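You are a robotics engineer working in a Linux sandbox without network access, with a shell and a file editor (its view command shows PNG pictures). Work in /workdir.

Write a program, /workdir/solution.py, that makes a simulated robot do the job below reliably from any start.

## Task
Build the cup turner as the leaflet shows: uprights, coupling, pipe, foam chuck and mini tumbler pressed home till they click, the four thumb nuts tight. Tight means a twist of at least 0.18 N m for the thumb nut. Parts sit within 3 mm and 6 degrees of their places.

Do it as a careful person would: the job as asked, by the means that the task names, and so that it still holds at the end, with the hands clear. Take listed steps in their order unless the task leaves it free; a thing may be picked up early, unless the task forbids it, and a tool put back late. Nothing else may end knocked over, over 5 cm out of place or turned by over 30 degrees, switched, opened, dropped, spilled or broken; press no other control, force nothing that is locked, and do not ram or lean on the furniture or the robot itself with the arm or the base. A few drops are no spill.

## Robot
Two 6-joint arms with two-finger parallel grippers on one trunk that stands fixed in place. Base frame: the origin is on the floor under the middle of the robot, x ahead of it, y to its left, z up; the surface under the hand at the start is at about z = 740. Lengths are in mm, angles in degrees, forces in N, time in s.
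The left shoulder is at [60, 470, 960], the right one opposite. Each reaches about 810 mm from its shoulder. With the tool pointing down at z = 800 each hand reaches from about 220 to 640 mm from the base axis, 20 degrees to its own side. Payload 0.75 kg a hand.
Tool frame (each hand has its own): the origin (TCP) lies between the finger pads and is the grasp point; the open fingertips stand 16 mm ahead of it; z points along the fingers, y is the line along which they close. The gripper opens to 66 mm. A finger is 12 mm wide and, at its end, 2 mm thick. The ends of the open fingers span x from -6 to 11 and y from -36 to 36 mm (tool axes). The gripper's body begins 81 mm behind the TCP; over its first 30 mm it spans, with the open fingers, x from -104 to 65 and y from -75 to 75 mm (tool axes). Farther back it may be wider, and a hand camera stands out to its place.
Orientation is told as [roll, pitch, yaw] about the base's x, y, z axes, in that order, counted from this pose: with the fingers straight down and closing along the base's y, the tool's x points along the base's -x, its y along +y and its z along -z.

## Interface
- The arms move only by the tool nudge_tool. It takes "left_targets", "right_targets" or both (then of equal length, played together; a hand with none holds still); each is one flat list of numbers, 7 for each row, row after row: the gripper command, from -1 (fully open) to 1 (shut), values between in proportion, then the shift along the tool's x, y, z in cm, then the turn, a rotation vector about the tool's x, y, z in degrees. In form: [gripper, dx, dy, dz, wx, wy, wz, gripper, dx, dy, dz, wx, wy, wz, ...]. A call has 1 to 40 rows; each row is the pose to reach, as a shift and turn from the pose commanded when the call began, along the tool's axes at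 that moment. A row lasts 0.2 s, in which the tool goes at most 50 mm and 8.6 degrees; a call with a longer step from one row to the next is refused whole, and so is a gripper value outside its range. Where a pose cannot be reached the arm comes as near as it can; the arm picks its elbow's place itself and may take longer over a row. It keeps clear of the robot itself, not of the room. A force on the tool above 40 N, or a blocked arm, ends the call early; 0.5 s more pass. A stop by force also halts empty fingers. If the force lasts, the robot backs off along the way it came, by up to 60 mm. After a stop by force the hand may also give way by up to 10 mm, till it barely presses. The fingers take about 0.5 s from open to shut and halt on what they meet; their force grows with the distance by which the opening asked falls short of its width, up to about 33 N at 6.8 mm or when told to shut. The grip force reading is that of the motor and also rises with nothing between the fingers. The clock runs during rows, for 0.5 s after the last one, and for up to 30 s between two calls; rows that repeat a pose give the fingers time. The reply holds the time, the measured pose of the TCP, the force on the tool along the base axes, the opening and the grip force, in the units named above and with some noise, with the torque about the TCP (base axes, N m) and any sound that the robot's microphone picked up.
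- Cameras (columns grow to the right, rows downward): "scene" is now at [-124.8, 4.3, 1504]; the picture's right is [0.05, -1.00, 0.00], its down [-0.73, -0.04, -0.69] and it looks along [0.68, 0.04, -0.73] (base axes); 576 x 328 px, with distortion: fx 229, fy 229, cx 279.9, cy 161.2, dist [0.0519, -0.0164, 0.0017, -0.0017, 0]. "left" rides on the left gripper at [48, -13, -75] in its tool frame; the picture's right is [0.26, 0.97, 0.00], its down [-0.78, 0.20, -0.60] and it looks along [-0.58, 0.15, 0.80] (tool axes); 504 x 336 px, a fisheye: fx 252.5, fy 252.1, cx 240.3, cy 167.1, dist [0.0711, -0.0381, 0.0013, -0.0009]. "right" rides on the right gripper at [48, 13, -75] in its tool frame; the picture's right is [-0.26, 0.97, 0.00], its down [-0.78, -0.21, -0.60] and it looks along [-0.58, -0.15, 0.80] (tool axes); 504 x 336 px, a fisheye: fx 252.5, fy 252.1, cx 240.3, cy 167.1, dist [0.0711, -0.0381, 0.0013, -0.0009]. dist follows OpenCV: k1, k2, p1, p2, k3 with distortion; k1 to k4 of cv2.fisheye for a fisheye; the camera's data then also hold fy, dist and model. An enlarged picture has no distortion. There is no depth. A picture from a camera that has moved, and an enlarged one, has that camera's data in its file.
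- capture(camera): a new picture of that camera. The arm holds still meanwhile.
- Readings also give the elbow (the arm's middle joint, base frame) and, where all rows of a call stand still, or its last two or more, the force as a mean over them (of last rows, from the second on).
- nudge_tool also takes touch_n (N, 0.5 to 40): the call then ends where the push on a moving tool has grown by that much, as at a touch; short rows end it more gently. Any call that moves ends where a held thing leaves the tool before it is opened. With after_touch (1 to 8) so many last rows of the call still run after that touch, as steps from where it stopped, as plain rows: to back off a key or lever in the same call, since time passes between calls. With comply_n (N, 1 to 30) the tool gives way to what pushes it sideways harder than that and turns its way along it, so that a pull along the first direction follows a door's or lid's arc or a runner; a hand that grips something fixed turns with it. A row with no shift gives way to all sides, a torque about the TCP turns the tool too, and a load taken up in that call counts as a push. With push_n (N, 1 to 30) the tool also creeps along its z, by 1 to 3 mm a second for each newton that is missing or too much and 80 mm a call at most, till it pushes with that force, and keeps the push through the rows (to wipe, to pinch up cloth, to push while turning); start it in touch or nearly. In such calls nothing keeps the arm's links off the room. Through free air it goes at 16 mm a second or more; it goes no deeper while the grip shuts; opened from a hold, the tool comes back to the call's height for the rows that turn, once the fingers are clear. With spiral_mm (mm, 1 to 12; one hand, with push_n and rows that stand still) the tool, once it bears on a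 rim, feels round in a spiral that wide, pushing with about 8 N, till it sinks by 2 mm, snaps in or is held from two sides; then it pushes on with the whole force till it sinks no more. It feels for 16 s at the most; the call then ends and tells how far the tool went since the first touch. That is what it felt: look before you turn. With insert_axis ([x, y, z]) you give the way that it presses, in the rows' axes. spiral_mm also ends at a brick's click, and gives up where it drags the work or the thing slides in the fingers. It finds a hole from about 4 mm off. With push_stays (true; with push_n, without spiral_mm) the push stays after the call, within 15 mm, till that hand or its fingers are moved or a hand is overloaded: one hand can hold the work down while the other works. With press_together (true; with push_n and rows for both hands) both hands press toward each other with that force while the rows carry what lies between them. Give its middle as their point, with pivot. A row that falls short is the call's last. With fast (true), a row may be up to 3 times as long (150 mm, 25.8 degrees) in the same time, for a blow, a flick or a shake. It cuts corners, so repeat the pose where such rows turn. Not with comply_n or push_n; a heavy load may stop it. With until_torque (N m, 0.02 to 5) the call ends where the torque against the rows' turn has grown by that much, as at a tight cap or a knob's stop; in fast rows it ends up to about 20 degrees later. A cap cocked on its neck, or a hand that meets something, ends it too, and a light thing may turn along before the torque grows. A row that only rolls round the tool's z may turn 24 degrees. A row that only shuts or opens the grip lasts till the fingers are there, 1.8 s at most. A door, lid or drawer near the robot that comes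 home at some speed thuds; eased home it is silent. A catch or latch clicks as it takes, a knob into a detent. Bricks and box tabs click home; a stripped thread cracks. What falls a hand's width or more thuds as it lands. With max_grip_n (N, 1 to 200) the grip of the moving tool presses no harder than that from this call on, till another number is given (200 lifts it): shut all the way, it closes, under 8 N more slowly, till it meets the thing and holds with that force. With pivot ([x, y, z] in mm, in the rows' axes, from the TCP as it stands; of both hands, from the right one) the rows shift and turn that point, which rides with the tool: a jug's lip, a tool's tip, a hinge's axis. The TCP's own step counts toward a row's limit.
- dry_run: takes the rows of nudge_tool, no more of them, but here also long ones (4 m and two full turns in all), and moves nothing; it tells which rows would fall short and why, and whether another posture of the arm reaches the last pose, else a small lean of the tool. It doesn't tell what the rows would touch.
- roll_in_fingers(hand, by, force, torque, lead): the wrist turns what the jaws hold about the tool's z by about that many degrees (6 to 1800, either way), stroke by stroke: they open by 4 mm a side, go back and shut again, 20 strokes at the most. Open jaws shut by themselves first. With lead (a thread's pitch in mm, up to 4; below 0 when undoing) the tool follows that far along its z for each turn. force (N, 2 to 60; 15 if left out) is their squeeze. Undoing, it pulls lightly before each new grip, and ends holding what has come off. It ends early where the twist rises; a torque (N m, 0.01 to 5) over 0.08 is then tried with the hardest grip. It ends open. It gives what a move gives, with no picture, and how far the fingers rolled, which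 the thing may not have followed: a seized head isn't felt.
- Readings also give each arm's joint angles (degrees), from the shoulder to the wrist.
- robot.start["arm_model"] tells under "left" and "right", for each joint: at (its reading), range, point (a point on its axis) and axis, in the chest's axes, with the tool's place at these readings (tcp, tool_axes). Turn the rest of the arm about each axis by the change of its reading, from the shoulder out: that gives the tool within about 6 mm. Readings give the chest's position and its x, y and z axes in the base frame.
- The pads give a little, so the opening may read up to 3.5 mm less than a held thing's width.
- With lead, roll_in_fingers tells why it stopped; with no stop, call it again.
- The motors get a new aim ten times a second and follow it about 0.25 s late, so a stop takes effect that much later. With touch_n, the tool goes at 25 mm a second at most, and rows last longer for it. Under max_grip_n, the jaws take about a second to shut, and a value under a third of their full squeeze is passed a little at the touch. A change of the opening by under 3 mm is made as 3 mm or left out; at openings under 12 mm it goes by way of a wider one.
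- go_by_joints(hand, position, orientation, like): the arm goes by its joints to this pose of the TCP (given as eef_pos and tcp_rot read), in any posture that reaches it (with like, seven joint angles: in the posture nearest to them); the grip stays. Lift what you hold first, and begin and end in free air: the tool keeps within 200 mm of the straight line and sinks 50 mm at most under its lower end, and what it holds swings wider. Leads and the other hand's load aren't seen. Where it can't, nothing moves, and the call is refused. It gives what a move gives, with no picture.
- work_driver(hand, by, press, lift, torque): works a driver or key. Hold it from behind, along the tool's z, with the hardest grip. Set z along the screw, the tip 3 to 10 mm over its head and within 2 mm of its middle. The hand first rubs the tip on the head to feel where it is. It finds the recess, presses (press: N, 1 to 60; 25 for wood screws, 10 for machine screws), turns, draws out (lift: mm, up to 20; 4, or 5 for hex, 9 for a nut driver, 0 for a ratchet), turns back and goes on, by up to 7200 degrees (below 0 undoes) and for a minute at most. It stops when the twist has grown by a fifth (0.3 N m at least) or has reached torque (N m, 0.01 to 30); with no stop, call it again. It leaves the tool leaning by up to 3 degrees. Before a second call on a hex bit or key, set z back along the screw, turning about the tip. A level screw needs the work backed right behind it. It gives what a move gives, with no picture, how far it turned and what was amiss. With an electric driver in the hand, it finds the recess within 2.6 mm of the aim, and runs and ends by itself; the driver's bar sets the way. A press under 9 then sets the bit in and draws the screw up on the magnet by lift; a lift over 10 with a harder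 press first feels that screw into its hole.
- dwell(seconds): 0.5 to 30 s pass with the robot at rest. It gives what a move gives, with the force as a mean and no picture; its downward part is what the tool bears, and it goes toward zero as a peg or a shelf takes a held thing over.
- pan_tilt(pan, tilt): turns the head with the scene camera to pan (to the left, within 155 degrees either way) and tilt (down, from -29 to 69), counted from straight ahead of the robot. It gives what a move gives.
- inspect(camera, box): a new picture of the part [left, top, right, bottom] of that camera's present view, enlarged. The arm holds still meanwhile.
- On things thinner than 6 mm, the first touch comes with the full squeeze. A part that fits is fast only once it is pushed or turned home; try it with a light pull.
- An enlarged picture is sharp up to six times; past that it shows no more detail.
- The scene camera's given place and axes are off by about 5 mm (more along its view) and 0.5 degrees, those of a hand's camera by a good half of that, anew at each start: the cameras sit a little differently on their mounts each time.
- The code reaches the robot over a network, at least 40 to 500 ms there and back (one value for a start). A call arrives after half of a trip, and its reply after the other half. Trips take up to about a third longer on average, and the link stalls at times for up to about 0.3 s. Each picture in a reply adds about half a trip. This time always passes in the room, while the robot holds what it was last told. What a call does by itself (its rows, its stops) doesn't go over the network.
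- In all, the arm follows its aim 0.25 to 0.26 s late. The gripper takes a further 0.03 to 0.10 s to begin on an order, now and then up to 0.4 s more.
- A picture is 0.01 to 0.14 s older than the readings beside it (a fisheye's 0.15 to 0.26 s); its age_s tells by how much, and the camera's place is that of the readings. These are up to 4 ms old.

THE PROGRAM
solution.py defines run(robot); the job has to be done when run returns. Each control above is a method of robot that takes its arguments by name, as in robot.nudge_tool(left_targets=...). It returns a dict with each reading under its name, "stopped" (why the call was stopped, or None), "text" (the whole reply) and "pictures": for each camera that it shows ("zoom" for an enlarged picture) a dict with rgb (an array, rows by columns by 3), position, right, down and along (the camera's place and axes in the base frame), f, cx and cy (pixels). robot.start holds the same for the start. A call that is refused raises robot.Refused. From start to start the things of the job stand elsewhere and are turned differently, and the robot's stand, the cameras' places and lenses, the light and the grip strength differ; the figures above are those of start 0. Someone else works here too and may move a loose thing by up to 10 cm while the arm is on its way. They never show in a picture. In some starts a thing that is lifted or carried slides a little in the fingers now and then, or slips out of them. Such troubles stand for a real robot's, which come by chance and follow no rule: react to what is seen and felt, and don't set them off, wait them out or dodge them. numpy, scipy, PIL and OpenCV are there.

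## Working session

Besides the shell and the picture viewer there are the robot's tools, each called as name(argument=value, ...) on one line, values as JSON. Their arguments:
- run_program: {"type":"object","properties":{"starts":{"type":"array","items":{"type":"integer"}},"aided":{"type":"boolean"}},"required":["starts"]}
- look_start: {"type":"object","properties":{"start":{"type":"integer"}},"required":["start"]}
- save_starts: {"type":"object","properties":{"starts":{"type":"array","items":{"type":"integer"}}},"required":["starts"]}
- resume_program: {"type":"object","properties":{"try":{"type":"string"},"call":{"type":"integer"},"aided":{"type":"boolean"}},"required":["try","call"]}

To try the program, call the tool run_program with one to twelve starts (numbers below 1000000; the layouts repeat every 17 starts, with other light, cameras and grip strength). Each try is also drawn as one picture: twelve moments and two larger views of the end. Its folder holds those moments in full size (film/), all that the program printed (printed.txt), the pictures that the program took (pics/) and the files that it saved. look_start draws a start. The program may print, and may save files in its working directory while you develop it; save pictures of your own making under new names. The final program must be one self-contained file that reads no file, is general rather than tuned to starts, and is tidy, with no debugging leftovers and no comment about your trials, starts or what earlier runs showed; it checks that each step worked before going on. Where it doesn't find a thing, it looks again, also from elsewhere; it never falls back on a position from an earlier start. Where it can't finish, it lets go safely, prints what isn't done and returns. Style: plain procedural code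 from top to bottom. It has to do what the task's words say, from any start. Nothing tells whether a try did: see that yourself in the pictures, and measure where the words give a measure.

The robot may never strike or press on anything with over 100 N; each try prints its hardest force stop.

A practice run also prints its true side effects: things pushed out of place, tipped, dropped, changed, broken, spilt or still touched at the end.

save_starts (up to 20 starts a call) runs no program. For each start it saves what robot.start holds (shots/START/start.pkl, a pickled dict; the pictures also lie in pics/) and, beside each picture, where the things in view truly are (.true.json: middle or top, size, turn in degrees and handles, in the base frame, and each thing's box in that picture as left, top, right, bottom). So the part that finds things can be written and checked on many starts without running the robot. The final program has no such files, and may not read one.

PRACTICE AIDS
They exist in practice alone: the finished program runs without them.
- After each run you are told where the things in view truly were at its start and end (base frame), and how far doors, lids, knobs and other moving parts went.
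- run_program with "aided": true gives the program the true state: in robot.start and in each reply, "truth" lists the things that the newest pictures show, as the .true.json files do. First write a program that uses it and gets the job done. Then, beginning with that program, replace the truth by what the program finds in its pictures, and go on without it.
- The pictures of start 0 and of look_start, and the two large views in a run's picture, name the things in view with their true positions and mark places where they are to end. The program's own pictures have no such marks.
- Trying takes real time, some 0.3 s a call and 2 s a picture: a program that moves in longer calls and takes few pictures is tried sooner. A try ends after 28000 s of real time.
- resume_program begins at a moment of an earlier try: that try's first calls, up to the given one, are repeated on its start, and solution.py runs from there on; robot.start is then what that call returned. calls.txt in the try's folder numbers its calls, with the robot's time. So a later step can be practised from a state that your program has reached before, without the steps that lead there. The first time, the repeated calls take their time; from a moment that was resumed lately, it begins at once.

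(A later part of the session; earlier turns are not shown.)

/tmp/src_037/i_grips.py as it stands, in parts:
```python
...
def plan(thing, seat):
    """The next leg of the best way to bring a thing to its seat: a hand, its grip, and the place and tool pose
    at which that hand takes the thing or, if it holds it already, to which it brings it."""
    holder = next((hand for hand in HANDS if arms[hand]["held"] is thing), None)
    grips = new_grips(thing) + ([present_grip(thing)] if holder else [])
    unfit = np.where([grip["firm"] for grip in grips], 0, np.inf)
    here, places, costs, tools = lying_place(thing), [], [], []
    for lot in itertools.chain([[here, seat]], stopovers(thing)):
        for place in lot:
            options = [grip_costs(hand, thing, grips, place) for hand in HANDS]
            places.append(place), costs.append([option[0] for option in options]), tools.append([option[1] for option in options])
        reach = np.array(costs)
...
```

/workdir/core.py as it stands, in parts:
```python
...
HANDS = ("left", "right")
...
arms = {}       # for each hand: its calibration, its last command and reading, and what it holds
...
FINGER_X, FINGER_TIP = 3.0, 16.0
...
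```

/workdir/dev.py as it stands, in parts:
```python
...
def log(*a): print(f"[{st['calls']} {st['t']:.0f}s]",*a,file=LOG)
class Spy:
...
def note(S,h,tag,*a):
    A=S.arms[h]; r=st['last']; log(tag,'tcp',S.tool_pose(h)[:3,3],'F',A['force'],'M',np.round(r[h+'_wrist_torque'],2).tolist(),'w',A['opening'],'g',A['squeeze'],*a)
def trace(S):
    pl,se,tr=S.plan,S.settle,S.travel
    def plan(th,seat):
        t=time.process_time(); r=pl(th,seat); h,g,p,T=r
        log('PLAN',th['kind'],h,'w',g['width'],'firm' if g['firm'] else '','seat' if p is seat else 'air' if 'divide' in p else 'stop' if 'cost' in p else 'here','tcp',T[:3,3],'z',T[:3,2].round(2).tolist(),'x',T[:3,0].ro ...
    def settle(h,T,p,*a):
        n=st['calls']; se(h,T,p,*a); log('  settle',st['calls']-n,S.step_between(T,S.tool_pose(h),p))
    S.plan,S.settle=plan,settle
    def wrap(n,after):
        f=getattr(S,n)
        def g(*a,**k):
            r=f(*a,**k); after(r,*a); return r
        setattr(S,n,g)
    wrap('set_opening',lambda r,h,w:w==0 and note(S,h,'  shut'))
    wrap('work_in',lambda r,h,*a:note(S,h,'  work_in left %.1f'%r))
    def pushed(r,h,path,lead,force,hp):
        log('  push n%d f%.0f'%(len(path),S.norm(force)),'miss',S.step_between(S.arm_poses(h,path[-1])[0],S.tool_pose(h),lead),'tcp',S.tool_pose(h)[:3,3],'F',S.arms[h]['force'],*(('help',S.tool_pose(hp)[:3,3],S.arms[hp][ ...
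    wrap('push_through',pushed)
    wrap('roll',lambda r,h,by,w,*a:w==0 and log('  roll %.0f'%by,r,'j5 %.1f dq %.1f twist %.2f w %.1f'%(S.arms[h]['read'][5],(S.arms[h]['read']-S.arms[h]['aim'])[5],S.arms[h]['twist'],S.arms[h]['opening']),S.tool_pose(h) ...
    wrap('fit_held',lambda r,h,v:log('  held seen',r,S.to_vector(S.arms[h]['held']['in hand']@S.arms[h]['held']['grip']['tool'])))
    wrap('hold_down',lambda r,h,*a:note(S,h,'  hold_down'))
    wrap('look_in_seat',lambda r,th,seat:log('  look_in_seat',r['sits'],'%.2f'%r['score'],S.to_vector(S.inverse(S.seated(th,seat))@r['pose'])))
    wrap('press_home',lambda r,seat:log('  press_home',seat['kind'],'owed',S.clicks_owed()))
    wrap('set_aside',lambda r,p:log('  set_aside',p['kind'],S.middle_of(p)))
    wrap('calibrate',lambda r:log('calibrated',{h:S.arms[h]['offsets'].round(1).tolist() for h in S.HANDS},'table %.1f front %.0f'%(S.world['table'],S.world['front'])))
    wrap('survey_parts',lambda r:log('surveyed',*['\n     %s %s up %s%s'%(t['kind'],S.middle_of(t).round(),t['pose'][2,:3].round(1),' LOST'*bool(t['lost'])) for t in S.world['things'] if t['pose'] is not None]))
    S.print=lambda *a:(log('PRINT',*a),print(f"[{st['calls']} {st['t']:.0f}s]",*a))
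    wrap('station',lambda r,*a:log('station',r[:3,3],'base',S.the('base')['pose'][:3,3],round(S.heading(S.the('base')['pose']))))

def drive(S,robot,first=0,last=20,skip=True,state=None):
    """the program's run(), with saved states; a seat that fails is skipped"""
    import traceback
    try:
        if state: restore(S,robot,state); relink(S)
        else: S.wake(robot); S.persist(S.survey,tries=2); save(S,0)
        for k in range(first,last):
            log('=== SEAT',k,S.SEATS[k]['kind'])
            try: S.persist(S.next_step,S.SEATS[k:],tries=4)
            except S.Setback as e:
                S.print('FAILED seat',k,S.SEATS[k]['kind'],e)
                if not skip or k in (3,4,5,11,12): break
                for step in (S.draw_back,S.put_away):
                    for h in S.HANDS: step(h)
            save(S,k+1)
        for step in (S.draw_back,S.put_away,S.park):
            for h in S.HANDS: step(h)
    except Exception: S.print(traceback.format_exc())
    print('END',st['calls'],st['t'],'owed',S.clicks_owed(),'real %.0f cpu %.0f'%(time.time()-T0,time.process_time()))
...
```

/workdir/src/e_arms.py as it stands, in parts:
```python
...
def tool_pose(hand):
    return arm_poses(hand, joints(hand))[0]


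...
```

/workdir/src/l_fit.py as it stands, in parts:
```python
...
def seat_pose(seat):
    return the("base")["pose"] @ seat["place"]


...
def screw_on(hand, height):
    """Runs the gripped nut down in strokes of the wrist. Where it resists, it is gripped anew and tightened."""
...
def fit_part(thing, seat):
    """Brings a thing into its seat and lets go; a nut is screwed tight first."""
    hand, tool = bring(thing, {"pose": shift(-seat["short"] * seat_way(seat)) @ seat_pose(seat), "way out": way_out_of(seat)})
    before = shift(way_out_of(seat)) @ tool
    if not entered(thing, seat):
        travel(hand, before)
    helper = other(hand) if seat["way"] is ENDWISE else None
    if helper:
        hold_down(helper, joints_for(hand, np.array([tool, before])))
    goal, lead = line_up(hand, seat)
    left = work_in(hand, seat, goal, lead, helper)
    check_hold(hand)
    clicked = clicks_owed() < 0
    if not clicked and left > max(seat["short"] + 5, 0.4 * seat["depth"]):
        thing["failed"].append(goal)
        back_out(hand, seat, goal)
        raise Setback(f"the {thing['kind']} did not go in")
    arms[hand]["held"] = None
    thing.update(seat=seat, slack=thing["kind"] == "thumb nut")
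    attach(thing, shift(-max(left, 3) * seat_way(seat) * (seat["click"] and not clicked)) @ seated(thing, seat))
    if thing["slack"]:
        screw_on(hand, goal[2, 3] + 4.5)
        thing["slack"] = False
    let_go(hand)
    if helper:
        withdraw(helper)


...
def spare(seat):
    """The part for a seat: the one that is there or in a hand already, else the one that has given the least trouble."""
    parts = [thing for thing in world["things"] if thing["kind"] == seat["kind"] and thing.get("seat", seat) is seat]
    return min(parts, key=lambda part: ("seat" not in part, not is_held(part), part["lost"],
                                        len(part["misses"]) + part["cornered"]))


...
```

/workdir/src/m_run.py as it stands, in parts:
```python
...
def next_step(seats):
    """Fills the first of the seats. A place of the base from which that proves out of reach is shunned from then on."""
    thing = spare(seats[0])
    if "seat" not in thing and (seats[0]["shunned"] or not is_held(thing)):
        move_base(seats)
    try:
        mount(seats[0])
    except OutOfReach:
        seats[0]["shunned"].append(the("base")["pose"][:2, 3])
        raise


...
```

```bash
cd /workdir && cat src/f_paths.py src/h_survey.py
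```

```text
# ---------------------------------------------------------------- keeping clear

def gripper_balls():
    """Balls that fill the gripper: x, y, z, radius, and how far y follows the opening."""
    balls = []
    for back, s, k in itertools.product((1.3, 4, 8, 13, 19, 26, 34, 44, 56, 70), SIDES, (-1, 0, 1)):
        radius = 1.2 + 0.16 * back
        balls.append((FINGER_X + k * (3.7 + 0.2 * back), s * (0.1 + 0.1 * back + radius), FINGER_TIP - back, radius, s / 2))
    balls += [(x, y, -86, 16, 0) for x in (-9, 15) for y in np.linspace(-63, 63, 7)]
    balls += [(x, y, z, 18, 0) for x in (-97, -72, -47) for y in (-11, 11) for z in (-101, -123)]
    balls += [(50, y, -80, 18, 0) for y in (-13, 13)] + [(-8, 0, -115, 38, 0), (0, 0, -160, 40, 0), (0, 0, -200, 42, 0)]
    return np.array(balls)


GRIPPER = gripper_balls()
TRUNK_FRONT, TRUNK_TOP = 168.0, 883.0


def spread_points(points, count):
    """Some of the points, as far apart as can be."""
    chosen, gaps = [], norm(points - points.mean(0)) + 1e3
    for _ in range(count):
        chosen.append(points[gaps.argmax()])
        gaps = np.minimum(gaps, norm(points - chosen[-1]))
    return np.array(chosen)


SKINS = {kind: spread_points(np.r_[model["points"], model["hull"]], 70) for kind, model in MODELS.items()}


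def gripper_points(opening):
    return GRIPPER[:, :3] + np.outer(GRIPPER[:, 4], Y) * opening


def arm_balls(hand, q, opening, held=None):
    """Centres and radii of balls for the gripper, the forearm and what is held, for rows of joint angles."""
    T, elbow, wrist = arm_poses(hand, q)
    load = apply(held["in hand"], SKINS[held["kind"]]) if held else np.zeros((0, 3))
    forearm = wrist[:, None] + np.linspace(0.15, 1, 7)[:, None] * (elbow - wrist)[:, None]
    return (np.concatenate([apply(T, gripper_points(opening)), forearm, apply(T, load)], 1),
            np.r_[GRIPPER[:, 3], np.full(7, 40), np.zeros(len(load))])


def standing_things(*but):
    """The things whose places are known and that no hand holds."""
    left_out = [*but, *(arm["held"] for arm in arms.values())]
    return [thing for thing in world["things"] if thing["pose"] is not None and not any(thing is other for other in left_out)]


def middle_of(thing):
    return apply(thing["pose"], MODELS[thing["kind"]]["middle"])


def gaps(centres, radii, things, horizon=25, room=True):
    """How far each ball is from the things and, with room, from the table, the wall and the robot's trunk, up to a horizon."""
    radii = np.broadcast_to(radii, centres.shape[:-1])
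    x, y, z = np.moveaxis(centres, -1, 0)
    trunk = np.hypot(np.maximum(x - TRUNK_FRONT, 0), np.maximum(z - TRUNK_TOP, 0))
    gap = np.minimum(np.min([z - world["table"], world["wall"] - y, trunk], 0) - radii + 1e3 * (not room), horizon)
    for thing in things:
        model = MODELS[thing["kind"]]
        local = apply(inverse(thing["pose"]), centres)
        near = (np.abs(local - model["middle"]) - (model["high"] - model["middle"])).max(-1) < radii + horizon
        if near.any():
            gap[near] = np.minimum(gap[near], distance(model, local[near]) - radii[near])
    return gap


def other(hand):
    return HANDS[hand == "left"]


def arm_gaps(hand, q, opening, things, held=None, horizon=25, beside=None):
    """The gaps of an arm's balls, for rows of joint angles. beside is the other arm's posture, if not its present one."""
    centres, radii = arm_balls(hand, q, opening, held)
    posture, load = joints(other(hand)) if beside is None else beside, arms[other(hand)]["held"]
    if load:
        things = things + [dict(load, pose=arm_poses(other(hand), posture)[0] @ load["in hand"])]
    gap = gaps(centres, radii, things, horizon)
    (others,), their_radii = arm_balls(other(hand), posture[None], arms[other(hand)]["opening"])
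    for centre, radius in zip(others[their_radii > 6], their_radii[their_radii > 6]):
        if norm(centres[:, 0] - centre).min() < 620:
            gap = np.minimum(gap, norm(centres - centre) - radii - radius)
    return gap


def raised(hand, q, height):
    """Joint angles like q, with the tool at some height at least, and drawn in as far as that needs."""
    T, _, wrist = arm_poses(hand, q)
    lift = max(height - T[2, 3], 0) * Z
    arm = wrist + lift - SHOULDERS[hand]
    surplus = max(norm(arm[:2]) - np.sqrt(max(595 ** 2 - arm[2] ** 2, 0)), 0)
    return np.clip(joints_for(hand, shift(lift - surplus * unit(arm * [1, 1, 0])) @ T), JOINT_LOW, JOINT_HIGH)


def through(corners):
    legs = [np.linspace(a, b, int(np.abs((b - a) * [1, 1, 1, 0.4, 0.4, 0.25]).max() / 1.2) + 2)[1:] for a, b in itertools.pairwise(corners)]
    return np.vstack([corners[0], *legs])


def travel(hand, target, margin=18):
    """Goes to a pose by the shortest of some routes that keeps clear of everything."""
    arm, here, there = arms[hand], joints(hand), joints_for(hand, target)
    routes = [[here, there]]
    for height in np.arange(min(tool_pose(hand)[2, 3], target[2, 3]) + 35, 1130, 45):
        up, down = raised(hand, here, height), raised(hand, there, height)
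        routes += [[here, up, there], [here, down, there], [here, up, down, there]]
    paths = sorted((through(route) for route in routes), key=lambda path: len(paced(hand, path, 230)))
    best = (-np.inf, None)
    for path in paths:
        gap = arm_gaps(hand, path, arm["opening"], standing_things(), arm["held"], margin + 5)
        covered = np.r_[0, np.cumsum(norm(np.diff(arm_poses(hand, path)[0][:, :3, 3], axis=0)))][:, None]
        wanted = np.minimum(gap[0].min() + 0.2 * covered, gap[-1].min() + 0.2 * (covered[-1] - covered))
        best = max(best, ((gap - np.minimum(wanted, margin)).min(), path), key=lambda entry: entry[0])
        if best[0] > -0.5:
            break
    if best[0] < -0.6 * margin:
        raise Setback("no clear way was found")
    follow(hand, best[1], 230)


def park(hand):
    """Draws a hand back to where it hides nothing; with a load it stays low and over the table."""
    x, z = (world["front"] + 60, 980) if arms[hand]["held"] else (220, 1100)
    target = pose(DOWN, [x, 0.85 * SHOULDERS[hand][1], z])
    if norm(tool_pose(hand)[:3, 3] - target[:3, 3]) > 40:
        travel(hand, target)


def leaning_tools(leans=(0, 15, 30, 45), rolls=range(0, 360, 30)):
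    """Orientations of a tool that points down or leans to any side."""
    tilts = [spin([np.cos(a), np.sin(a), 0], lean) for lean in leans for a in np.radians(range(0, 360, 45) if lean else [0])]
    return pose(np.array([tilt @ spin(Z, roll) @ DOWN for tilt in tilts for roll in rolls]))


def viewpoints(hand, point, away, margin=35):
    """Clear tool poses, and their joint angles, from which the hand's camera sees a point above its fingers."""
    eye = arms[hand]["mount"]
    T = shift(point) @ leaning_tools() @ shift(-apply(eye, away * unit(np.array([0, -0.22, 1]))))
    q = joints_for(hand, T)
    keep = joint_room(q) > 4
    T, q = T[keep], q[keep]
    keep = arm_gaps(hand, q, arms[hand]["opening"], standing_things(), arms[hand]["held"], margin + 1).min(1, initial=99) > margin
    return T[keep], q[keep]


# ---------------------------------------------------------------- survey and calibration

def new_thing(kind, place=None):
    world["things"].append(dict(kind=kind, pose=place, doubt=doubt_of(8, 3), sure=True, lost=False, misses=[], failed=[], cornered=0))
    return world["things"][-1]


def the(kind):
    return next(thing for thing in world["things"] if thing["kind"] == kind)


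def wake(robot):
    """Takes over the robot's data and draws both hands back."""
    pictures = robot.start["pictures"]
    world.update(robot=robot, lenses=pictures, table=740.0, front=200.0, wall=700.0, things=[], surveyed=[], clicks=0, pops=0)
    world["table shade"] = {}
    for hand in HANDS:
        arms[hand] = dict(offsets=np.zeros(6), friction=np.array([0.14, 0.24, 0.42, 0.15, 0.2, 0.2]), grip=-1.0, held=None, gripped=56,
                          mount=inverse(read_pose(robot.start, hand)) @ camera_pose(pictures[hand]))
    take_readings(robot.start)
    for hand in HANDS:
        forget_aim(hand)
    for hand in HANDS:
        park(hand)
    take_readings(robot.pan_tilt(pan=0, tilt=50))
    world["scene"] = camera_pose(robot.capture(camera="scene")["pictures"]["scene"])


def survey_table():
    """Finds the table's colour and edges, the leaflet, the base and the trays."""
    views = table_views()
    shade = shades(views[1]["rgb"]).reshape(-1, 3)
    world["table shade"] = dict(scene=np.median(shade[shade[:, 0] < np.percentile(shade[:, 0], 35)], 0))
    grid = np.stack(np.meshgrid(np.arange(150, 600, 2.0), np.arange(-200, 200, 4.0), [world["table"]], indexing="ij"), -1)[:, :, 0]
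    pixels = project(views[1], grid)
    bare = (sample(likeness(views[1], "table"), pixels) * in_picture(views[1], pixels)).mean(1)
    world["front"] = grid[np.argmax(cv2.blur(bare, (1, 9)) > 0.5 * bare.max()), 0, 0]
    find(new_thing("base"), views)
    find(new_thing("leaflet"), [snap("scene", around(np.array([800, 100, world["table"] + 100]), 450))])
    trays = [new_thing(kind) for kind in TRAYS]
    for tray, view in zip(trays, views[::2]):
        find(tray, [view])
        if heading(tray["pose"]) > 0:
            tray["pose"] = tray["pose"] @ turn(Z, 180)
    world["wall"] = middle_of(trays[0])[1] + 340


LANDMARKS = ("base", *TRAYS)
SPREADS = np.r_[([0.8] * 3 + [2.5] * 3 + [2.5] * 3 + [0.3] * 3) * 2, [6] * 3, [0.5] * 3, [20, 20, 5] * 3, 1]


def adopt(x, given):
    """Takes x as the errors in what was given: joint readings, cameras' places, landmarks' places and the table's height."""
    for k, hand in enumerate(HANDS):
        arms[hand].update(offsets=x[12 * k:12 * k + 6], mount=given[hand] @ from_vector(x[12 * k + 6:12 * k + 12]))
    world.update(scene=given["scene"] @ from_vector(x[24:30]), table=given["table"] + x[-1])
    for kind, step in zip(LANDMARKS, x[30:39].reshape(3, 3)):
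        the(kind)["pose"] = shift(*(given[kind][:2, 3] + step[:2]), world["table"]) @ turn(Z, heading(given[kind]) + step[2])


def expected_pose(sighting):
    """Where the calibration puts what was sighted, in the frame of its view."""
    camera = sighting["view"]["name"]
    tool = None if camera == "scene" else arm_poses(camera, sighting["read"] + arms[camera]["offsets"])[0]
    eye = world["scene"] if camera == "scene" else tool @ arms[camera]["mount"]
    return sighting["view"]["camera"] @ inverse(eye) @ (tool if sighting["kind"] == "fingers" else the(sighting["kind"])["pose"])


def measure(sighting, doubt):
    expected = expected_pose(sighting)
    fit = fit_near([sighting["view"]], sighting["model"], expected, doubt)
    floor = doubt_of(0.1, 0.1) if sighting["kind"] == "fingers" else doubt_of(0.4, 0.12 if sighting["kind"] == "base" else 0.3)
    evidence = np.linalg.inv(fit["doubt"] + floor) * np.clip((fit["score"] - 0.3) / 0.4, 0.001, 1) ** 3
    sighting.update(pose=fit["pose"], score=fit["score"], weight=np.linalg.cholesky(evidence).T)


def adjust(x, given, sightings):
    """The errors that explain the sightings best; sightings that disagree with the rest count less."""
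    def misfits(x):
        adopt(x, given)
        return np.array([s["weight"] @ step_between(s["pose"], expected_pose(s), s["model"]["middle"]) for s in sightings])

    miss = misfits(x)
    rates = np.stack([misfits(x + 0.01 * nudge) - miss for nudge in np.diag(SPREADS)], -1).reshape(-1, len(x)) / 0.01
    for tolerance in (300, 100, 30, 15, 8, 5, 4, 4):
        weight = np.repeat(1 / (1 + (norm(miss) / tolerance) ** 2), 6)
        x = x - SPREADS * np.linalg.solve(rates.T @ (rates * weight[:, None]) + np.eye(len(x)), rates.T @ (weight * miss.ravel()) + x / SPREADS)
        miss = misfits(x)
    return x


def calibrate():
    """Looks at the fingers, the base and the trays from postures that differ as much as possible, and solves for the errors."""
    given = dict(scene=world["scene"], table=world["table"], **{hand: arms[hand]["mount"] for hand in HANDS},
                 **{kind: the(kind)["pose"] for kind in LANDMARKS})
    models = {kind: group([(MODELS[part], T) for part, T in [(kind, np.eye(4)), *TRAYS.get(kind, ())] if part != "thumb nut"]) for kind in LANDMARKS}
    x, sightings = np.zeros(len(SPREADS)), []
    for kind in LANDMARKS:
        view = snap("scene", outline_of(models[kind], the(kind)["pose"], 10))
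        sightings.append(dict(view=view, kind=kind, model=models[kind]))
        measure(sightings[-1], doubt_of(8, 2))
    for hand in HANDS:
        postures, bare = [joints(hand)], []
        for kind, away in (("base", 330), ("base", 280), ("base", 330), ("base", 280), (hand + " tray", 380)):
            T, q = viewpoints(hand, middle_of(the(kind)), away, 70)
            novelty = norm((q[:, None] - postures) * [1, 1, 1, 1, 1, 0.3]).min(1) - 0.12 * np.abs(q - joints(hand)).max(1)
            travel(hand, T[np.argmax(novelty - 1e3 * (T[:, 2, 3] < world["table"] + 190))], 60)
            postures.append(joints(hand))
            view = snap(hand, around(apply(tool_pose(hand) @ arms[hand]["mount"], 100 * Z), 80))
            sightings += [dict(view=view, read=arms[hand]["read"], kind="fingers", model=fingers(arms[hand]["opening"])),
                          dict(view=aimed_at(view, the(kind)), read=arms[hand]["read"], kind=kind, model=models[kind])]
            measure(sightings[-2], doubt_of(4, 0.4))
            measure(sightings[-1], doubt_of(18, 3.5) if len(postures) < 4 else doubt_of(9, 1.5))
            x = adjust(x, given, sightings)
            bare.append(shade_around(view, the(kind)))
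        world["table shade"][hand] = np.median(np.vstack(bare), 0)
        park(hand)
    for sighting in sightings:
        if sighting["kind"] != "fingers":
            measure(sighting, doubt_of(4, 1))
    adjust(x, given, sightings)
    for kind in LANDMARKS:
        the(kind)["doubt"] = doubt_of((1, 1, 0.3), (0.1, 0.1, 0.3))


def survey_parts():
    """Checks each part's place on its tray, and looks over the table for those that are not there."""
    for tray, stock in TRAYS.items():
        parts = [new_thing(kind, the(tray)["pose"] @ place) for kind, place in stock]
        view = snap("scene", np.vstack([apply(part["pose"], MODELS[part["kind"]]["corners"]) for part in parts + [the(tray)]]))
        for part in parts:
            model = MODELS[part["kind"]]
            fit = fit_near([aimed_at(view, part)], model, part["pose"], doubt_of((2, 2, 0.5), (0.5, 0.5, 2)))
            tint = likeness(view, part["kind"])[silhouette(view, model, fit["pose"]) > 0].mean()
            part.update(pose=fit["pose"], doubt=fit["doubt"] + doubt_of((2, 2, 0.3), (0.5, 0.5, 1)), sure=part["kind"] != "thumb nut",
                        lost=fit["score"] + 0.3 * min(tint, 0.5) < (0.23 if part["kind"] == "coupling" else 0.42))
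    find_lost()
    world["surveyed"] = table_views()


def check_tray(tray):
    """Looks whether a tray has moved; what lies on it has moved along."""
    model, before = MODELS[tray["kind"]], tray["pose"]
    view = aimed_at(snap("scene", outline_of(model, before, 20)), tray)
    fit = fit_near([view], model, before, doubt_of((6, 6, 0.3), (0.1, 0.1, 2)))
    if fit["score"] < 0.3:
        fit = search(view, tray, middle_of(tray), 110, fit)
    after = min(level(fit["pose"]) @ symmetries(tray["kind"]), key=lambda T: abs(wrapped(heading(T) - heading(before))))
    if fit["score"] > 0.3 and norm(step_between(before, after, np.zeros(3)) * [1, 1, 0, 0, 0, 2]) > 4:
        for thing in standing_things(*mounted()):
            if np.all(np.abs(apply(inverse(before), middle_of(thing))[:2]) < model["high"][:2]):
                thing["pose"] = after @ inverse(before) @ thing["pose"]


def find_lost():
    """Looks for the things that are lost, the largest first. Those that aren't found stay lost."""
    lost = sorted((thing for thing in world["things"] if thing["lost"]), key=lambda thing: -MODELS[thing["kind"]]["radius"])
    views = table_views() if lost else []
    for thing in lost:
        thing.pop("way out", None)
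        with contextlib.suppress(Lost):
            find(thing, views, hand_views(middle_of(thing)))
        for hand in HANDS:
            park(hand)
```

```bash
cd /workdir && python3 - <<'F'
import sys; sys.path.insert(0,'/tmp'); from ed import *
sub('src/f_paths.py','''def standing_things(*but):''','''def holder_of(thing):
    return next((hand for hand in HANDS if arms[hand]["held"] is thing), None)


def standing_things(*but):''')
sub('src/i_grips.py','''next((hand for hand in HANDS if arms[hand]["held"] is thing), None)''','holder_of(thing)')
sub('src/l_fit.py','not is_held(part)','not holder_of(part)')
sub('src/m_run.py','not is_held(thing)','not holder_of(thing)')
F
./build.sh; grep -n "def spare" -A6 core.py; cat tools/fake.py | head -90
```

```text
2135:def spare(seat):
2136-    """The part for a seat: the one that is there or in a hand already, else the one that has given the least trouble."""
2137-    parts = [thing for thing in world["things"] if thing["kind"] == seat["kind"] and thing.get("seat", seat) is seat]
2138-    return min(parts, key=lambda part: ("seat" not in part, not holder_of(part), part["lost"],
2139-                                        len(part["misses"]) + part["cornered"]))
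2140-
2141-
"""kinematic dry run of the whole job on all layouts: fake.py layouts..."""
import sys,os; sys.path.insert(0,'/workdir')
import dev, core as S, numpy as np, time, traceback
from scipy.spatial.transform import Rotation
OFF={0:(-12,10),1:(0,0),2:(-11,2),3:(0,-50),4:(46,-86),5:(100,50),6:(0,-44),7:(100,-100),8:(50,0),9:(0,-50),10:(0,0),11:(100,50),12:(50,-50),13:(150,50),14:(50,-150),15:(0,0),16:(50,-90)}
BASE={0:(481,73,-114),1:(459,58,15),2:(455,74,14),3:(449,-3,-13),4:(539,2,104),5:(532,120,-91),6:(462,27,-154),7:(527,-2,63),8:(483,56,-151),9:(481,89,-15),10:(468,58,163),11:(578,138,147),12:(502,38,-119),13:(591,186,148),14:(562,-108,-90),15:(449,60,146),16:(451,-10,-110)}
class R:
    class Refused(Exception): pass
    def __init__(s):
        s.cmd={h:S.pose(S.DOWN,[220,.85*S.SHOULDERS[h][1],1100]) for h in S.HANDS}; s.w=dict.fromkeys(S.HANDS,66.); s.t=0; s.width=dict.fromkeys(S.HANDS,0); s.n=0; s.pics=0
    def reply(s):
        r=dict(text='',stopped=None,t=s.t)
        for h in S.HANDS:
            q=S.joints_for(h,s.cmd[h]); T=S.arm_poses(h,q+S.friction_band(h,q)[0])[0]
            r.update({h+'_eef_pos':T[:3,3],h+'_tcp_rot':Rotation.from_matrix(T[:3,:3]@S.DOWN).as_euler('xyz',degrees=True),h+'_gripper_width':s.w[h],h+'_grip_force':30,h+'_force':[0,0,0],h+'_wrist_torque':np.zeros(3)})
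        return r
    def nudge_tool(s,**k):
        for h in S.HANDS:
            if h+'_targets' in k:
                a=np.reshape(k[h+'_targets'],(-1,7)); n=len(a); s.cmd[h]=s.cmd[h]@S.from_vector(np.r_[a[-1,1:4]*10,a[-1,4:]]); s.w[h]=33*(1-a[-1,0])
                if a[-1,0]==1: s.w[h]=s.width[h]
        s.t+=.2*n+1; s.n+=1; return s.reply()
def setup(L,disorder=True):
    dx,dy=OFF[L]; r=R(); S.world.clear(); S.world.update(robot=r,table=740.,front=250.+dx,wall=409+dy+340.,things=[],surveyed=[],clicks=0,pops=0)
    for h in S.HANDS: S.arms[h]=dict(offsets=np.zeros(6),friction=np.zeros(6)+.03,grip=-1.,gripped=56,held=None,mount=S.pose(np.array([[.26*(1 if h=='left' else -1),.97,0],[-.78,.2*(1 if h=='left' else -1),-.6],[-.58,.15*(1 if h=='left' else -1),.8]]).T,[48,-13 if h=='left' else 13,-75]))
    S.take_readings(r.reply())
    for h in S.HANDS: S.forget_aim(h)
    S.new_thing('base',S.on_table(*BASE[L])); S.new_thing('leaflet',S.on_table(665+dx,170+dy,0))
    for k,y in (('left tray',409),('right tray',-258)):
        T=S.on_table(443+dx,y+dy,-90); S.new_thing(k,T)
        for kind,p in S.TRAYS[k]: S.new_thing(kind,T@p)
    def lay(th,x,y,up,a):
        m=S.MODELS[th['kind']]; th['pose']=None; th['pose']=S.let_down(th['kind'],S.shift(x,y,800)@S.turn(S.Z,a)@S.aligning(np.array(up,float),S.Z)@S.shift(-m['middle']),-S.Z)
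    nuts=[t for t in S.world['things'] if t['kind']=='thumb nut']
    if disorder:
        if L in (0,3,9,10,12,16): lay(nuts[0],306+dx,-135+dy,(0,.81,.59),40*L)
        if L in (13,15): lay(nuts[1],300+dx,-215+dy,(0,0,-1),40*L)
        if L in (7,8): lay(S.the('motor upright'),*{7:(641,524,(1,0,0),-130),8:(578,612,(1,0,0),88)}[L])
        if L in (10,14): lay(S.the('motor upright'),*{10:(594,492,(0,0,1),55),14:(644,353,(0,0,1),11)}[L])
        if L==14: lay(S.the('pipe clamp'),318,304,(1,0,0),0)
    return r
def stub():
    def snap(c,p): S.world['robot'].t+=1; S.world['robot'].pics+=1; return dict(camera=np.eye(4),name=c)
    S.search=lambda v,th,*a:dict(pose=th['pose'],score=.8,doubt=S.doubt_of(.3,.3),surprise=0)
    S.snap=snap; S.aimed_at=lambda v,*a:v
    S.fit_near=lambda v,m,T,d:dict(pose=T,score=.8,doubt=S.doubt_of(.3,.3),surprise=0)
    tk=S.take
    def take(h,th,g,*a): S.world['robot'].width[h]=g['width']; tk(h,th,g,*a); th['kind']=='base' and legs.append('%s%s'%(h[0],g['tool'][:2,3].round().astype(int).tolist()))
    S.take=take
    wi=S.work_in
    def work_in(h,seat,*a): r=wi(h,dict(seat,click=False),*a); S.world['clicks']+=seat['click']; return r
    S.work_in=work_in
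    S.push_aim=lambda h,p,f:S.resting_aim(h,S.joints(h))
    S.friction_band=lambda h,q:(0*q,0*q)
    if hasattr(S,'screw_on'): S.screw_on=lambda h:setattr(S.world['robot'],'t',S.world['robot'].t+70)
    pl=S.plan
    def plan(th,seat):
        r=pl(th,seat); h,g,p,T=r; legs.append(h[0].upper()+('>' if S.arms[h]['held'] is th else '<')+('seat' if p is seat else 'air' if 'divide' in p else 'stop' if 'cost' in p else '')+'%.0f'%S.angle_between(T[:3,2],-S.Z)); return r
    S.plan=plan
    po=S.poise
    def poise(h,*a):
        T=po(h,*a); legs.append('help%s%s/%.0f'%(h[0],S.apply(S.inverse(S.the('base')['pose'])@T,S.TIP).round().astype(int).tolist(),S.angle_between(T[:3,2],-S.Z))); return T
    S.poise=poise
    sa=S.set_aside
    def set_aside(p): sa(p); legs.append('ASIDE %s %s'%(p['kind'],S.middle_of(p).round()))
    S.set_aside=set_aside
legs=[]
if __name__=='__main__':
    stub()
    for L in map(int,sys.argv[1:]):
        r=setup(L); t0=time.process_time(); out=[]
        try:
            for seat in S.SEATS: seat['shunned']=[]
            for k,seat in enumerate(S.SEATS[:int(os.environ.get('N',20))]):
                for attempt in range(3):
                    legs.clear(); b=S.the('base')['pose'][:2,3].round()
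                    try: S.next_step(S.SEATS[k:]); ok=True
                    except S.OutOfReach as e:
                        ok=False; legs.append('OUT '+str(e))
                    if S.norm(b-S.the('base')['pose'][:2,3])>3: out.append('BASE %s'%S.the('base')['pose'][:2,3].round())
                    if legs[:]!=['L<0','L>seat0'] and legs!=['R<0','R>seat0']: out.append(seat['kind']+' '+' '.join(legs))
                    if ok: break
                else: raise S.Setback('gave up')
        except S.Setback as e: out.append(f'FAILED {legs} {e} '+' '.join(f.name for f in traceback.extract_tb(e.__traceback__)))
        print(L,'t %.0f calls %d pics %d cpu %.0f'%(r.t,r.n,r.pics,time.process_time()-t0),' | '.join(out),flush=True)
```

```bash
cd /workdir && sed -i 's/S.screw_on=lambda h:/S.screw_on=lambda h,z:/' tools/fake.py && python3 - <<'F'
import sys; sys.path.insert(0,'/tmp'); from ed import *
sub('src/l_fit.py','''not holder_of(part), part["lost"],
                                        len(part["misses"]) + part["cornered"]))''','''not holder_of(part), part["lost"], len(part["misses"]) + part["cornered"]))''')
sub('dev.py','''    wrap('fit_held',''','''    wrap('regrip',lambda r,h,z:log('  regrip z %.1f want %.1f'%(S.tool_pose(h)[2,3],z)))
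    wrap('back_out',lambda r,h,*a:note(S,h,'  back_out'))
    wrap('fit_held',''')
F
tools/mk.sh 'first=16,last=17,state="/workdir/runs/037_start43/state_16.pkl"'; (OMP_NUM_THREADS=1 python3 tools/fake.py 1 > /tmp/fake1.txt 2>&1 &)
```

```text
(no output)
```

resume_program(try="037_start43", call=562, aided=true)

```text
start 43: the program ran to its end; ended at 1351 s after 79 calls; force stops 0; side effects: none; picture: runs/040_start43/film.png
truly, at the start (base frame, mm): turner base middle [481.0, 89.0, 753.0], turned -15.0 degrees; motor clamp middle [428.0, 477.0, 764.0], turned -29.0 degrees; thick washer middle [323.0, 441.0, 760.0], turned 90.0 degrees; thick washer middle [323.0, 387.0, 760.0], turned 90.0 degrees; pipe clamp middle [415.0, 368.0, 760.0], turned -90.0 degrees; thick washer middle [323.0, 333.0, 760.0], turned 90.0 degrees; thick washer middle [323.0, 279.0, 760.0], turned 90.0 degrees; gear motor middle [535.0, 291.0, 777.0], turned 179.0 degrees; drip pan middle [424.0, -253.0, 758.0], turned -94.0 degrees; cord peg middle [416.0, -359.0, 786.0], turned 86.0 degrees; cord peg middle [414.0, -394.0, 786.0], turned 86.0 degrees; motor upright middle [535.0, 440.0, 823.0], turned -90.0 degrees; thumb nut middle [317.0, -182.0, 751.0], turned -63.0 degrees; thumb nut middle [313.0, -269.0, 753.0], turned 61.0 degrees; pipe upright middle [535.0, 368.0, 816.0], turned -90.0 degrees; thumb nut middle [303.0, -352.0, 754.0], turned -15.0 degrees
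truly, at the end (base frame, mm): turner base middle [306.0, 42.0, 753.0], turned -95.0 degrees; motor clamp middle [316.0, 167.0, 859.0], turned -95.0 degrees; thick washer middle [277.0, 170.0, 879.0], turned 66.0 degrees; pipe clamp middle [307.0, 49.0, 852.0], turned -95.0 degrees; thick washer middle [347.0, 47.0, 865.0], turned 101.0 degrees; thick washer middle [267.0, 53.0, 865.0], turned 100.0 degrees; gear motor middle [315.0, 156.0, 840.0], turned -5.0 degrees; drip pan middle [299.0, -44.0, 770.0], turned -94.0 degrees; cord peg middle [359.0, 104.0, 781.0], turned 160.0 degrees; cord peg middle [264.0, 112.0, 781.0], turned -139.0 degrees; motor upright middle [316.0, 167.0, 820.0], turned -95.0 degrees; thumb nut middle [317.0, -182.0, 751.0], turned -63.0 degrees; thumb nut middle [346.0, 47.0, 874.0], turned -88.0 degrees; pipe upright middle [306.0, 50.0, 813.0], turned -95.0 degrees; thumb nut middle [276.0, 170.0, 888.0], turned -154.0 degrees; thumb nut middle [356.0, 163.0, 888.0], turned 29.0 degrees
END 641 1350.8 owed 0 real 363 cpu 59
```

```bash
cd /workdir; cat /tmp/fake1.txt; awk '/firm seat/,0' runs/040_start43/log.txt | cut -c1-200
```

```text
1 t 1154 calls 370 pics 96 cpu 76 BASE [312.  52.] | cord peg l[-5, 48] R<30 R>seat30 | cord peg R<15 R>seat15 | thumb nut R<0 R>stop0 L<0 L>seat0 | thumb nut R<0 R>stop0 L<0 L>seat0 | coupling L<0 L>seat0 helpr[90, 52, 22]/0 | pipe R<21 R>seat21 helpl[-151, 52, 22]/45 | thumb nut R<0 R>stop0 L<0 L>seat0 | foam chuck R<0 R>seat0 helpl[-125, 0, 138]/0 | tumbler R<0 R>seat0 helpl[-125, 0, 138]/0
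[600 1252s] PLAN thumb nut left w 27 firm seat tcp [348.4  50.  891.3] z [-0.0, -0.0, -1.0] x [-0.89, -0.46, 0.0] 0.8s
[602 1255s]   #9 base+ left sc 0.49 su 2 [-0.9 -0.9 -1.4  0.2 -0.3 -0.2] 0.8s
[602 1255s]   #10 thumb nut left sc 0.74 su 4 [ 0.4  0.4 -2.3 -0.5  0.3 -0.2] TRUE ([348.0, 49.0, 905.0], -63.0, 2) [349.2  50.4 904.3] 0.3s
[602 1255s]   held seen True [-0.8  0.2  1.8  0.5  0.1 60.2]
[605 1262s]   settle 2 [ 0.8  0.1 -0.3  0.  -0.1  0.2]
[606 1262s]   #11 base+ left sc 0.58 su 2 [-0.8 -0.   0.4  0.5 -0.1  0.2] 0.9s
[606 1262s]   #12 thumb nut left sc 0.75 su 0 [ 0.1  0.  -0.1  0.  -0.2 -0.1] TRUE ([347.0, 47.0, 891.0], -63.0, 1) [348.1  48.9 889.6] 0.4s
[606 1262s]   held seen True [-0.8  0.2  1.9  0.4 -0.  60.3]
[610 1269s]   settle 4 [ 0.9  0.2 -0.  -0.3 -0.3 -0.1]
[611 1269s]   #13 base+ left sc 0.56 su 2 [ 0.3 -0.9  0.4  0.5 -0.1 -0. ] 0.9s
[611 1269s]   #14 thumb nut left sc 0.74 su 0 [ 0. -0.  0. -0. -0. -0.] TRUE ([346.0, 47.0, 893.0], -63.0, 1) [347.9  48.9 891.8] 0.4s
[611 1269s]   held seen True [-0.8  0.2  1.9  0.5 -0.1 60.3]
[612 1272s]   push n2 f0 miss [ 0.1  0.2 -0.9  0.   0.   0. ] tcp [346.9  48.  898.8] F [-4.1  6.7 -0.1]
[613 1273s]   push n2 f0 miss [ 0.6  0.8  0.6 -0.1 -0.2 -0.1] tcp [347.4  48.7 894.3] F [ 0.1 -0.6  2.1]
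[614 1274s]   push n2 f0 miss [ 0.4  1.1  0.7  0.2 -0.  -0.1] tcp [347.3  49.  891.8] F [-5.3  9.4  0.8]
[615 1275s]   work_in left 3.7 tcp [347.2  48.9 891.8] F [ 0.4  0.2 -1. ] M [-0.01, -0.21, 0.0] w 25.9 g 33.4
[616 1277s]   roll 20 False j5 -59.5 dq -0.0 twist -0.05 w 25.9 [347.1  49.  891.8]
[617 1280s]   roll 209 False j5 149.2 dq -0.8 twist -0.04 w 25.9 [347.3  48.9 891.3]
[618 1284s]   regrip z 891.7 want 892.7
[619 1288s]   roll 299 False j5 148.8 dq -0.4 twist -0.05 w 25.9 [347.3  49.1 891. ]
[620 1292s]   regrip z 892.2 want 892.7
[621 1296s]   roll 300 False j5 148.4 dq -0.9 twist -0.04 w 25.9 [347.4  49.  891.6]
[622 1300s]   regrip z 892.1 want 892.7
[623 1304s]   roll 300 False j5 148.1 dq -1.1 twist 0.01 w 25.9 [347.7  49.1 891.7]
[624 1308s]   regrip z 893.0 want 892.7
[625 1312s]   roll 300 False j5 148.6 dq -0.9 twist -0.04 w 25.9 [347.4  49.1 892.3]
[626 1316s]   regrip z 892.9 want 892.7
[627 1319s]   roll 300 False j5 148.8 dq -0.6 twist -0.02 w 25.9 [347.2  49.2 892.1]
[628 1323s]   regrip z 893.2 want 892.7
[629 1327s]   roll 300 False j5 148.7 dq -0.8 twist -0.01 w 25.9 [347.3  48.8 892.5]
[630 1331s]   regrip z 893.1 want 892.7
[631 1334s]   >> nudge_tool stopped in row 10 (left hand): the torque grew by the amount asked; the commanded pose is now the measured one ['stopped in row 10 (left hand): the torque grew by the amoun
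[632 1335s]   roll 300 True j5 -12.7 dq -1.2 twist 0.02 w 25.9 [346.9  48.  893.4]
[633 1337s]   regrip z 894.5 want 892.7
[634 1339s]   roll 10 False j5 -123.9 dq -2.4 twist -0.23 w 25.9 [346.4  47.1 894.8]
[635 1340s]   roll 10 False j5 -114.6 dq -3.1 twist -0.38 w 25.9 [346.3  47.  894.8]
[638 1344s]   #15 base+ left sc 0.46 su 3 [-0.  -0.4 -0.   0.3 -0.  -1.3] 0.8s
[638 1344s]   #16 thumb nut left sc 0.76 su 6 [ -0.4   1.2  -2.2   0.8  -0.2 -22.9] TRUE ([346.0, 47.0, 874.0], -88.0, 0) [347.3  49.3 872.6] 0.5s
[638 1344s]   look_in_seat True 0.76 [ -1.    0.9   0.    0.9   0.2 -22.9]
[638 1344s] SAVED 17 real 357 cpu 59 {'real_nudge_tool': 278, 'n_nudge_tool': 66, 'real_inspect': 14, 'n_inspect': 10}
```

```bash
cd /workdir && python3 - <<'F'
import sys; sys.path.insert(0,'/tmp'); from ed import *
sub('src/l_fit.py','screw_on(hand, goal[2, 3] + 4.5)','screw_on(hand, seat_pose(seat)[2, 3] + 8 + FINGER_TIP)')
sub('dev.py','''                for step in (S.draw_back,S.put_away):
                    for h in S.HANDS: step(h)''','''                for step in (S.draw_back,S.put_away):
                    for h in S.HANDS:
                        with S.contextlib.suppress(S.Setback): step(h)''')
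F
grep -n "FINGER_TIP *=\|FINGER_TIP," core.py | head -3; tools/mk.sh 'last=20'
```

```text
374:FINGER_X, FINGER_TIP = 3.0, 16.0
```

run_program(starts=[44,45,46,49], aided=true)

```text
start 44: the program ran to its end; ended at 1865 s after 915 calls; force stops 0; side effects: none; picture: runs/041_start44/film.png
truly, at the start (base frame, mm): turner base middle [468.0, 58.0, 753.0], turned 163.0 degrees; motor clamp middle [431.0, 497.0, 767.0], turned -19.0 degrees; thick washer middle [323.0, 491.0, 760.0], turned 90.0 degrees; thick washer middle [323.0, 437.0, 760.0], turned 90.0 degrees; pipe clamp middle [415.0, 418.0, 760.0], turned -90.0 degrees; thick washer middle [323.0, 383.0, 760.0], turned 90.0 degrees; thick washer middle [323.0, 329.0, 760.0], turned 90.0 degrees; gear motor middle [535.0, 341.0, 777.0], turned 179.0 degrees; drip pan middle [399.0, -200.0, 758.0], turned -90.0 degrees; cord peg middle [400.0, -306.0, 786.0], turned 90.0 degrees; cord peg middle [400.0, -342.0, 786.0], turned 90.0 degrees; motor upright middle [594.0, 492.0, 823.0], turned 55.0 degrees; thumb nut middle [285.0, -179.0, 754.0], turned -41.0 degrees; thumb nut middle [361.0, -290.0, 757.0], turned 71.0 degrees; pipe upright middle [535.0, 418.0, 816.0], turned -90.0 degrees; thumb nut middle [291.0, -370.0, 749.0], turned -85.0 degrees
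truly, at the end (base frame, mm): turner base middle [312.0, 67.0, 753.0], turned -93.0 degrees; motor clamp middle [318.0, 191.0, 859.0], turned -93.0 degrees; thick washer middle [358.0, 190.0, 879.0], turned 71.0 degrees; thick washer middle [280.0, 194.0, 879.0], turned 74.0 degrees; pipe clamp middle [312.0, 75.0, 852.0], turned -93.0 degrees; thick washer middle [352.0, 73.0, 865.0], turned -3.0 degrees; thick washer middle [273.0, 78.0, 865.0], turned 15.0 degrees; gear motor middle [319.0, 183.0, 840.0], turned -3.0 degrees; drip pan middle [309.0, -18.0, 770.0], turned -93.0 degrees; cord peg middle [364.0, 131.0, 781.0], turned 178.0 degrees; cord peg middle [268.0, 136.0, 781.0], turned -175.0 degrees; motor upright middle [319.0, 192.0, 820.0], turned 87.0 degrees; thumb nut middle [273.0, 78.0, 874.0], turned -89.0 degrees; thumb nut middle [359.0, 190.0, 888.0], turned 31.0 degrees; pipe upright middle [313.0, 75.0, 813.0], turned -93.0 degrees; thumb nut middle [353.0, 73.0, 874.0], turned 136.0 degrees
[375 730s] Setback: the base is not where it was.
[586 1132s] Setback: no grip on the thumb nut leads to its place.
[678 1362s] Setback: no grip on the thumb nut leads to its place.
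[782 1656s] Setback: the foam chuck was missed by the fingers.
[802 1686s] Setback: the foam chuck was missed by the fingers.
END 915 1864.6 owed 0 real 2898 cpu 473

start 45: the program ran to its end; ended at 1616 s after 818 calls; force stops 0; side effects: none; picture: runs/041_start45/film.png
truly, at the start (base frame, mm): turner base middle [578.0, 138.0, 753.0], turned 147.0 degrees; motor clamp middle [540.0, 575.0, 764.0], turned -20.0 degrees; thick washer middle [423.0, 541.0, 760.0], turned 90.0 degrees; thick washer middle [423.0, 487.0, 760.0], turned 90.0 degrees; pipe clamp middle [515.0, 468.0, 760.0], turned -90.0 degrees; thick washer middle [423.0, 379.0, 760.0], turned 90.0 degrees; gear motor middle [635.0, 391.0, 777.0], turned 179.0 degrees; drip pan middle [522.0, -167.0, 758.0], turned -105.0 degrees; cord peg middle [494.0, -269.0, 786.0], turned 75.0 degrees; cord peg middle [485.0, -304.0, 786.0], turned 75.0 degrees; motor upright middle [635.0, 540.0, 823.0], turned -90.0 degrees; thumb nut middle [465.0, -85.0, 757.0], turned -114.0 degrees; thumb nut middle [448.0, -171.0, 762.0], turned 75.0 degrees; pipe upright middle [635.0, 468.0, 816.0], turned -90.0 degrees; thumb nut middle [410.0, -212.0, 757.0], turned -85.0 degrees; thumb nut middle [422.0, -321.0, 749.0], turned -17.0 degrees
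truly, at the end (base frame, mm): turner base middle [421.0, 123.0, 753.0], turned -97.0 degrees; motor clamp middle [435.0, 246.0, 859.0], turned -97.0 degrees; thick washer middle [475.0, 242.0, 879.0], turned 79.0 degrees; thick washer middle [397.0, 252.0, 879.0], turned 101.0 degrees; pipe clamp middle [423.0, 132.0, 852.0], turned -97.0 degrees; thick washer middle [461.0, 126.0, 865.0], turned 77.0 degrees; thick washer middle [383.0, 136.0, 865.0], turned 86.0 degrees; gear motor middle [434.0, 238.0, 841.0], turned 175.0 degrees; drip pan middle [412.0, 39.0, 770.0], turned -97.0 degrees; cord peg middle [476.0, 182.0, 781.0], turned 143.0 degrees; cord peg middle [381.0, 195.0, 781.0], turned 51.0 degrees; motor upright middle [436.0, 247.0, 820.0], turned -97.0 degrees; thumb nut middle [475.0, 242.0, 888.0], turned -153.0 degrees; thumb nut middle [396.0, 252.0, 888.0], turned 91.0 degrees; pipe upright middle [422.0, 131.0, 813.0], turned -97.0 degrees; thumb nut middle [461.0, 126.0, 874.0], turned -89.0 degrees
[195 386s] Setback: the move was stopped: stopped in row 6 (left hand): the held thing left the tool; the commanded pose is now the measured one.
[731 1478s] Setback: the foam chuck is not where it was.
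END 818 1616.4 owed 0 real 2530 cpu 357

start 46: the program ran to its end; ended at 2063 s after 808 calls; force stops 0; side effects: none; picture: runs/041_start46/film.png
truly, at the start (base frame, mm): turner base middle [502.0, 38.0, 753.0], turned -119.0 degrees; motor clamp middle [446.0, 462.0, 764.0], turned 41.0 degrees; thick washer middle [365.0, 428.0, 760.0], turned 93.0 degrees; thick washer middle [368.0, 374.0, 760.0], turned 93.0 degrees; pipe clamp middle [461.0, 361.0, 760.0], turned -87.0 degrees; thick washer middle [371.0, 320.0, 760.0], turned 93.0 degrees; thick washer middle [375.0, 266.0, 760.0], turned 93.0 degrees; gear motor middle [586.0, 291.0, 777.0], turned -177.0 degrees; drip pan middle [456.0, -262.0, 758.0], turned -99.0 degrees; cord peg middle [439.0, -367.0, 786.0], turned 81.0 degrees; cord peg middle [433.0, -403.0, 786.0], turned 81.0 degrees; motor upright middle [577.0, 440.0, 823.0], turned -87.0 degrees; thumb nut middle [390.0, -176.0, 749.0], turned -105.0 degrees; thumb nut middle [345.0, -250.0, 754.0], turned -110.0 degrees; pipe upright middle [581.0, 368.0, 816.0], turned -87.0 degrees; thumb nut middle [327.0, -418.0, 749.0], turned 70.0 degrees
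truly, at the end (base frame, mm): turner base middle [358.0, 40.0, 753.0], turned -91.0 degrees; motor clamp middle [359.0, 164.0, 859.0], turned -91.0 degrees; thick washer middle [400.0, 163.0, 879.0], turned 89.0 degrees; thick washer middle [320.0, 165.0, 879.0], turned 101.0 degrees; pipe clamp middle [358.0, 47.0, 852.0], turned -91.0 degrees; thick washer middle [397.0, 47.0, 865.0], turned 6.0 degrees; thick washer middle [318.0, 48.0, 865.0], turned 41.0 degrees; gear motor middle [359.0, 155.0, 840.0], turned 180.0 degrees; drip pan middle [357.0, -45.0, 770.0], turned -91.0 degrees; cord peg middle [407.0, 105.0, 781.0], turned -180.0 degrees; cord peg middle [311.0, 106.0, 781.0], turned 90.0 degrees; motor upright middle [359.0, 165.0, 820.0], turned -91.0 degrees; thumb nut middle [319.0, 165.0, 888.0], turned -83.0 degrees; thumb nut middle [318.0, 48.0, 874.0], turned -102.0 degrees; pipe upright middle [358.0, 48.0, 813.0], turned -91.0 degrees; thumb nut middle [399.0, 164.0, 888.0], turned 28.0 degrees
END 808 2062.5 owed 0 real 3026 cpu 389

start 49: the program ran to its end; ended at 1739 s after 739 calls; force stops 0; side effects: none; picture: runs/041_start49/film.png
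truly, at the start (base frame, mm): turner base middle [449.0, 60.0, 753.0], turned 146.0 degrees; motor clamp middle [413.0, 488.0, 767.0], turned -89.0 degrees; thick washer middle [321.0, 487.0, 760.0], turned 91.0 degrees; thick washer middle [322.0, 433.0, 760.0], turned 91.0 degrees; pipe clamp middle [414.0, 416.0, 760.0], turned -89.0 degrees; thick washer middle [322.0, 379.0, 760.0], turned 91.0 degrees; thick washer middle [323.0, 325.0, 760.0], turned 91.0 degrees; gear motor middle [535.0, 341.0, 777.0], turned 180.0 degrees; drip pan middle [425.0, -206.0, 758.0], turned -89.0 degrees; cord peg middle [427.0, -312.0, 786.0], turned 91.0 degrees; cord peg middle [427.0, -348.0, 786.0], turned 91.0 degrees; motor upright middle [533.0, 490.0, 823.0], turned -89.0 degrees; thumb nut middle [355.0, -176.0, 762.0], turned 91.0 degrees; thumb nut middle [360.0, -132.0, 750.0], turned -104.0 degrees; pipe upright middle [534.0, 418.0, 816.0], turned -89.0 degrees; thumb nut middle [365.0, -328.0, 759.0], turned 162.0 degrees
truly, at the end (base frame, mm): turner base middle [301.0, 90.0, 753.0], turned -97.0 degrees; motor clamp middle [315.0, 213.0, 859.0], turned -97.0 degrees; thick washer middle [355.0, 208.0, 879.0], turned 83.0 degrees; thick washer middle [277.0, 219.0, 879.0], turned 88.0 degrees; pipe clamp middle [302.0, 97.0, 852.0], turned -96.0 degrees; thick washer middle [341.0, 93.0, 865.0], turned 100.0 degrees; thick washer middle [263.0, 102.0, 865.0], turned 101.0 degrees; gear motor middle [315.0, 204.0, 841.0], turned -8.0 degrees; drip pan middle [293.0, 5.0, 770.0], turned -96.0 degrees; cord peg middle [356.0, 150.0, 781.0], turned -142.0 degrees; cord peg middle [261.0, 161.0, 781.0], turned 68.0 degrees; motor upright middle [316.0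, 214.0, 820.0], turned -97.0 degrees; thumb nut middle [355.0, 209.0, 888.0], turned 87.0 degrees; thumb nut middle [276.0, 219.0, 888.0], turned 145.0 degrees; pipe upright middle [302.0, 97.0, 813.0], turned -97.0 degrees; thumb nut middle [262.0, 102.0, 874.0], turned 147.0 degrees
[94 236s] Setback: the cord peg did not go in.
[654 1570s] Setback: the base is not where it was.
END 739 1739.3 owed 0 real 2609 cpu 349
```

```bash
cd /workdir; for d in runs/041_*; do echo == $d; grep -E "PRINT|heard: (thud|pop|crack)" $d/log.txt | cut -c1-160; done
```

```text
== runs/041_start44
[375 730s] PRINT Setback: the base is not where it was.
[586 1132s] PRINT Setback: no grip on the thumb nut leads to its place.
[678 1362s] PRINT Setback: no grip on the thumb nut leads to its place.
[782 1656s] PRINT Setback: the foam chuck was missed by the fingers.
[802 1686s] PRINT Setback: the foam chuck was missed by the fingers.
== runs/041_start45
[195 386s] PRINT Setback: the move was stopped: stopped in row 6 (left hand): the held thing left the tool; the commanded pose is now the measured one.
[731 1478s] PRINT Setback: the foam chuck is not where it was.
== runs/041_start46
== runs/041_start49
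[94 236s] PRINT Setback: the cord peg did not go in.
[654 1570s] PRINT Setback: the base is not where it was.
```

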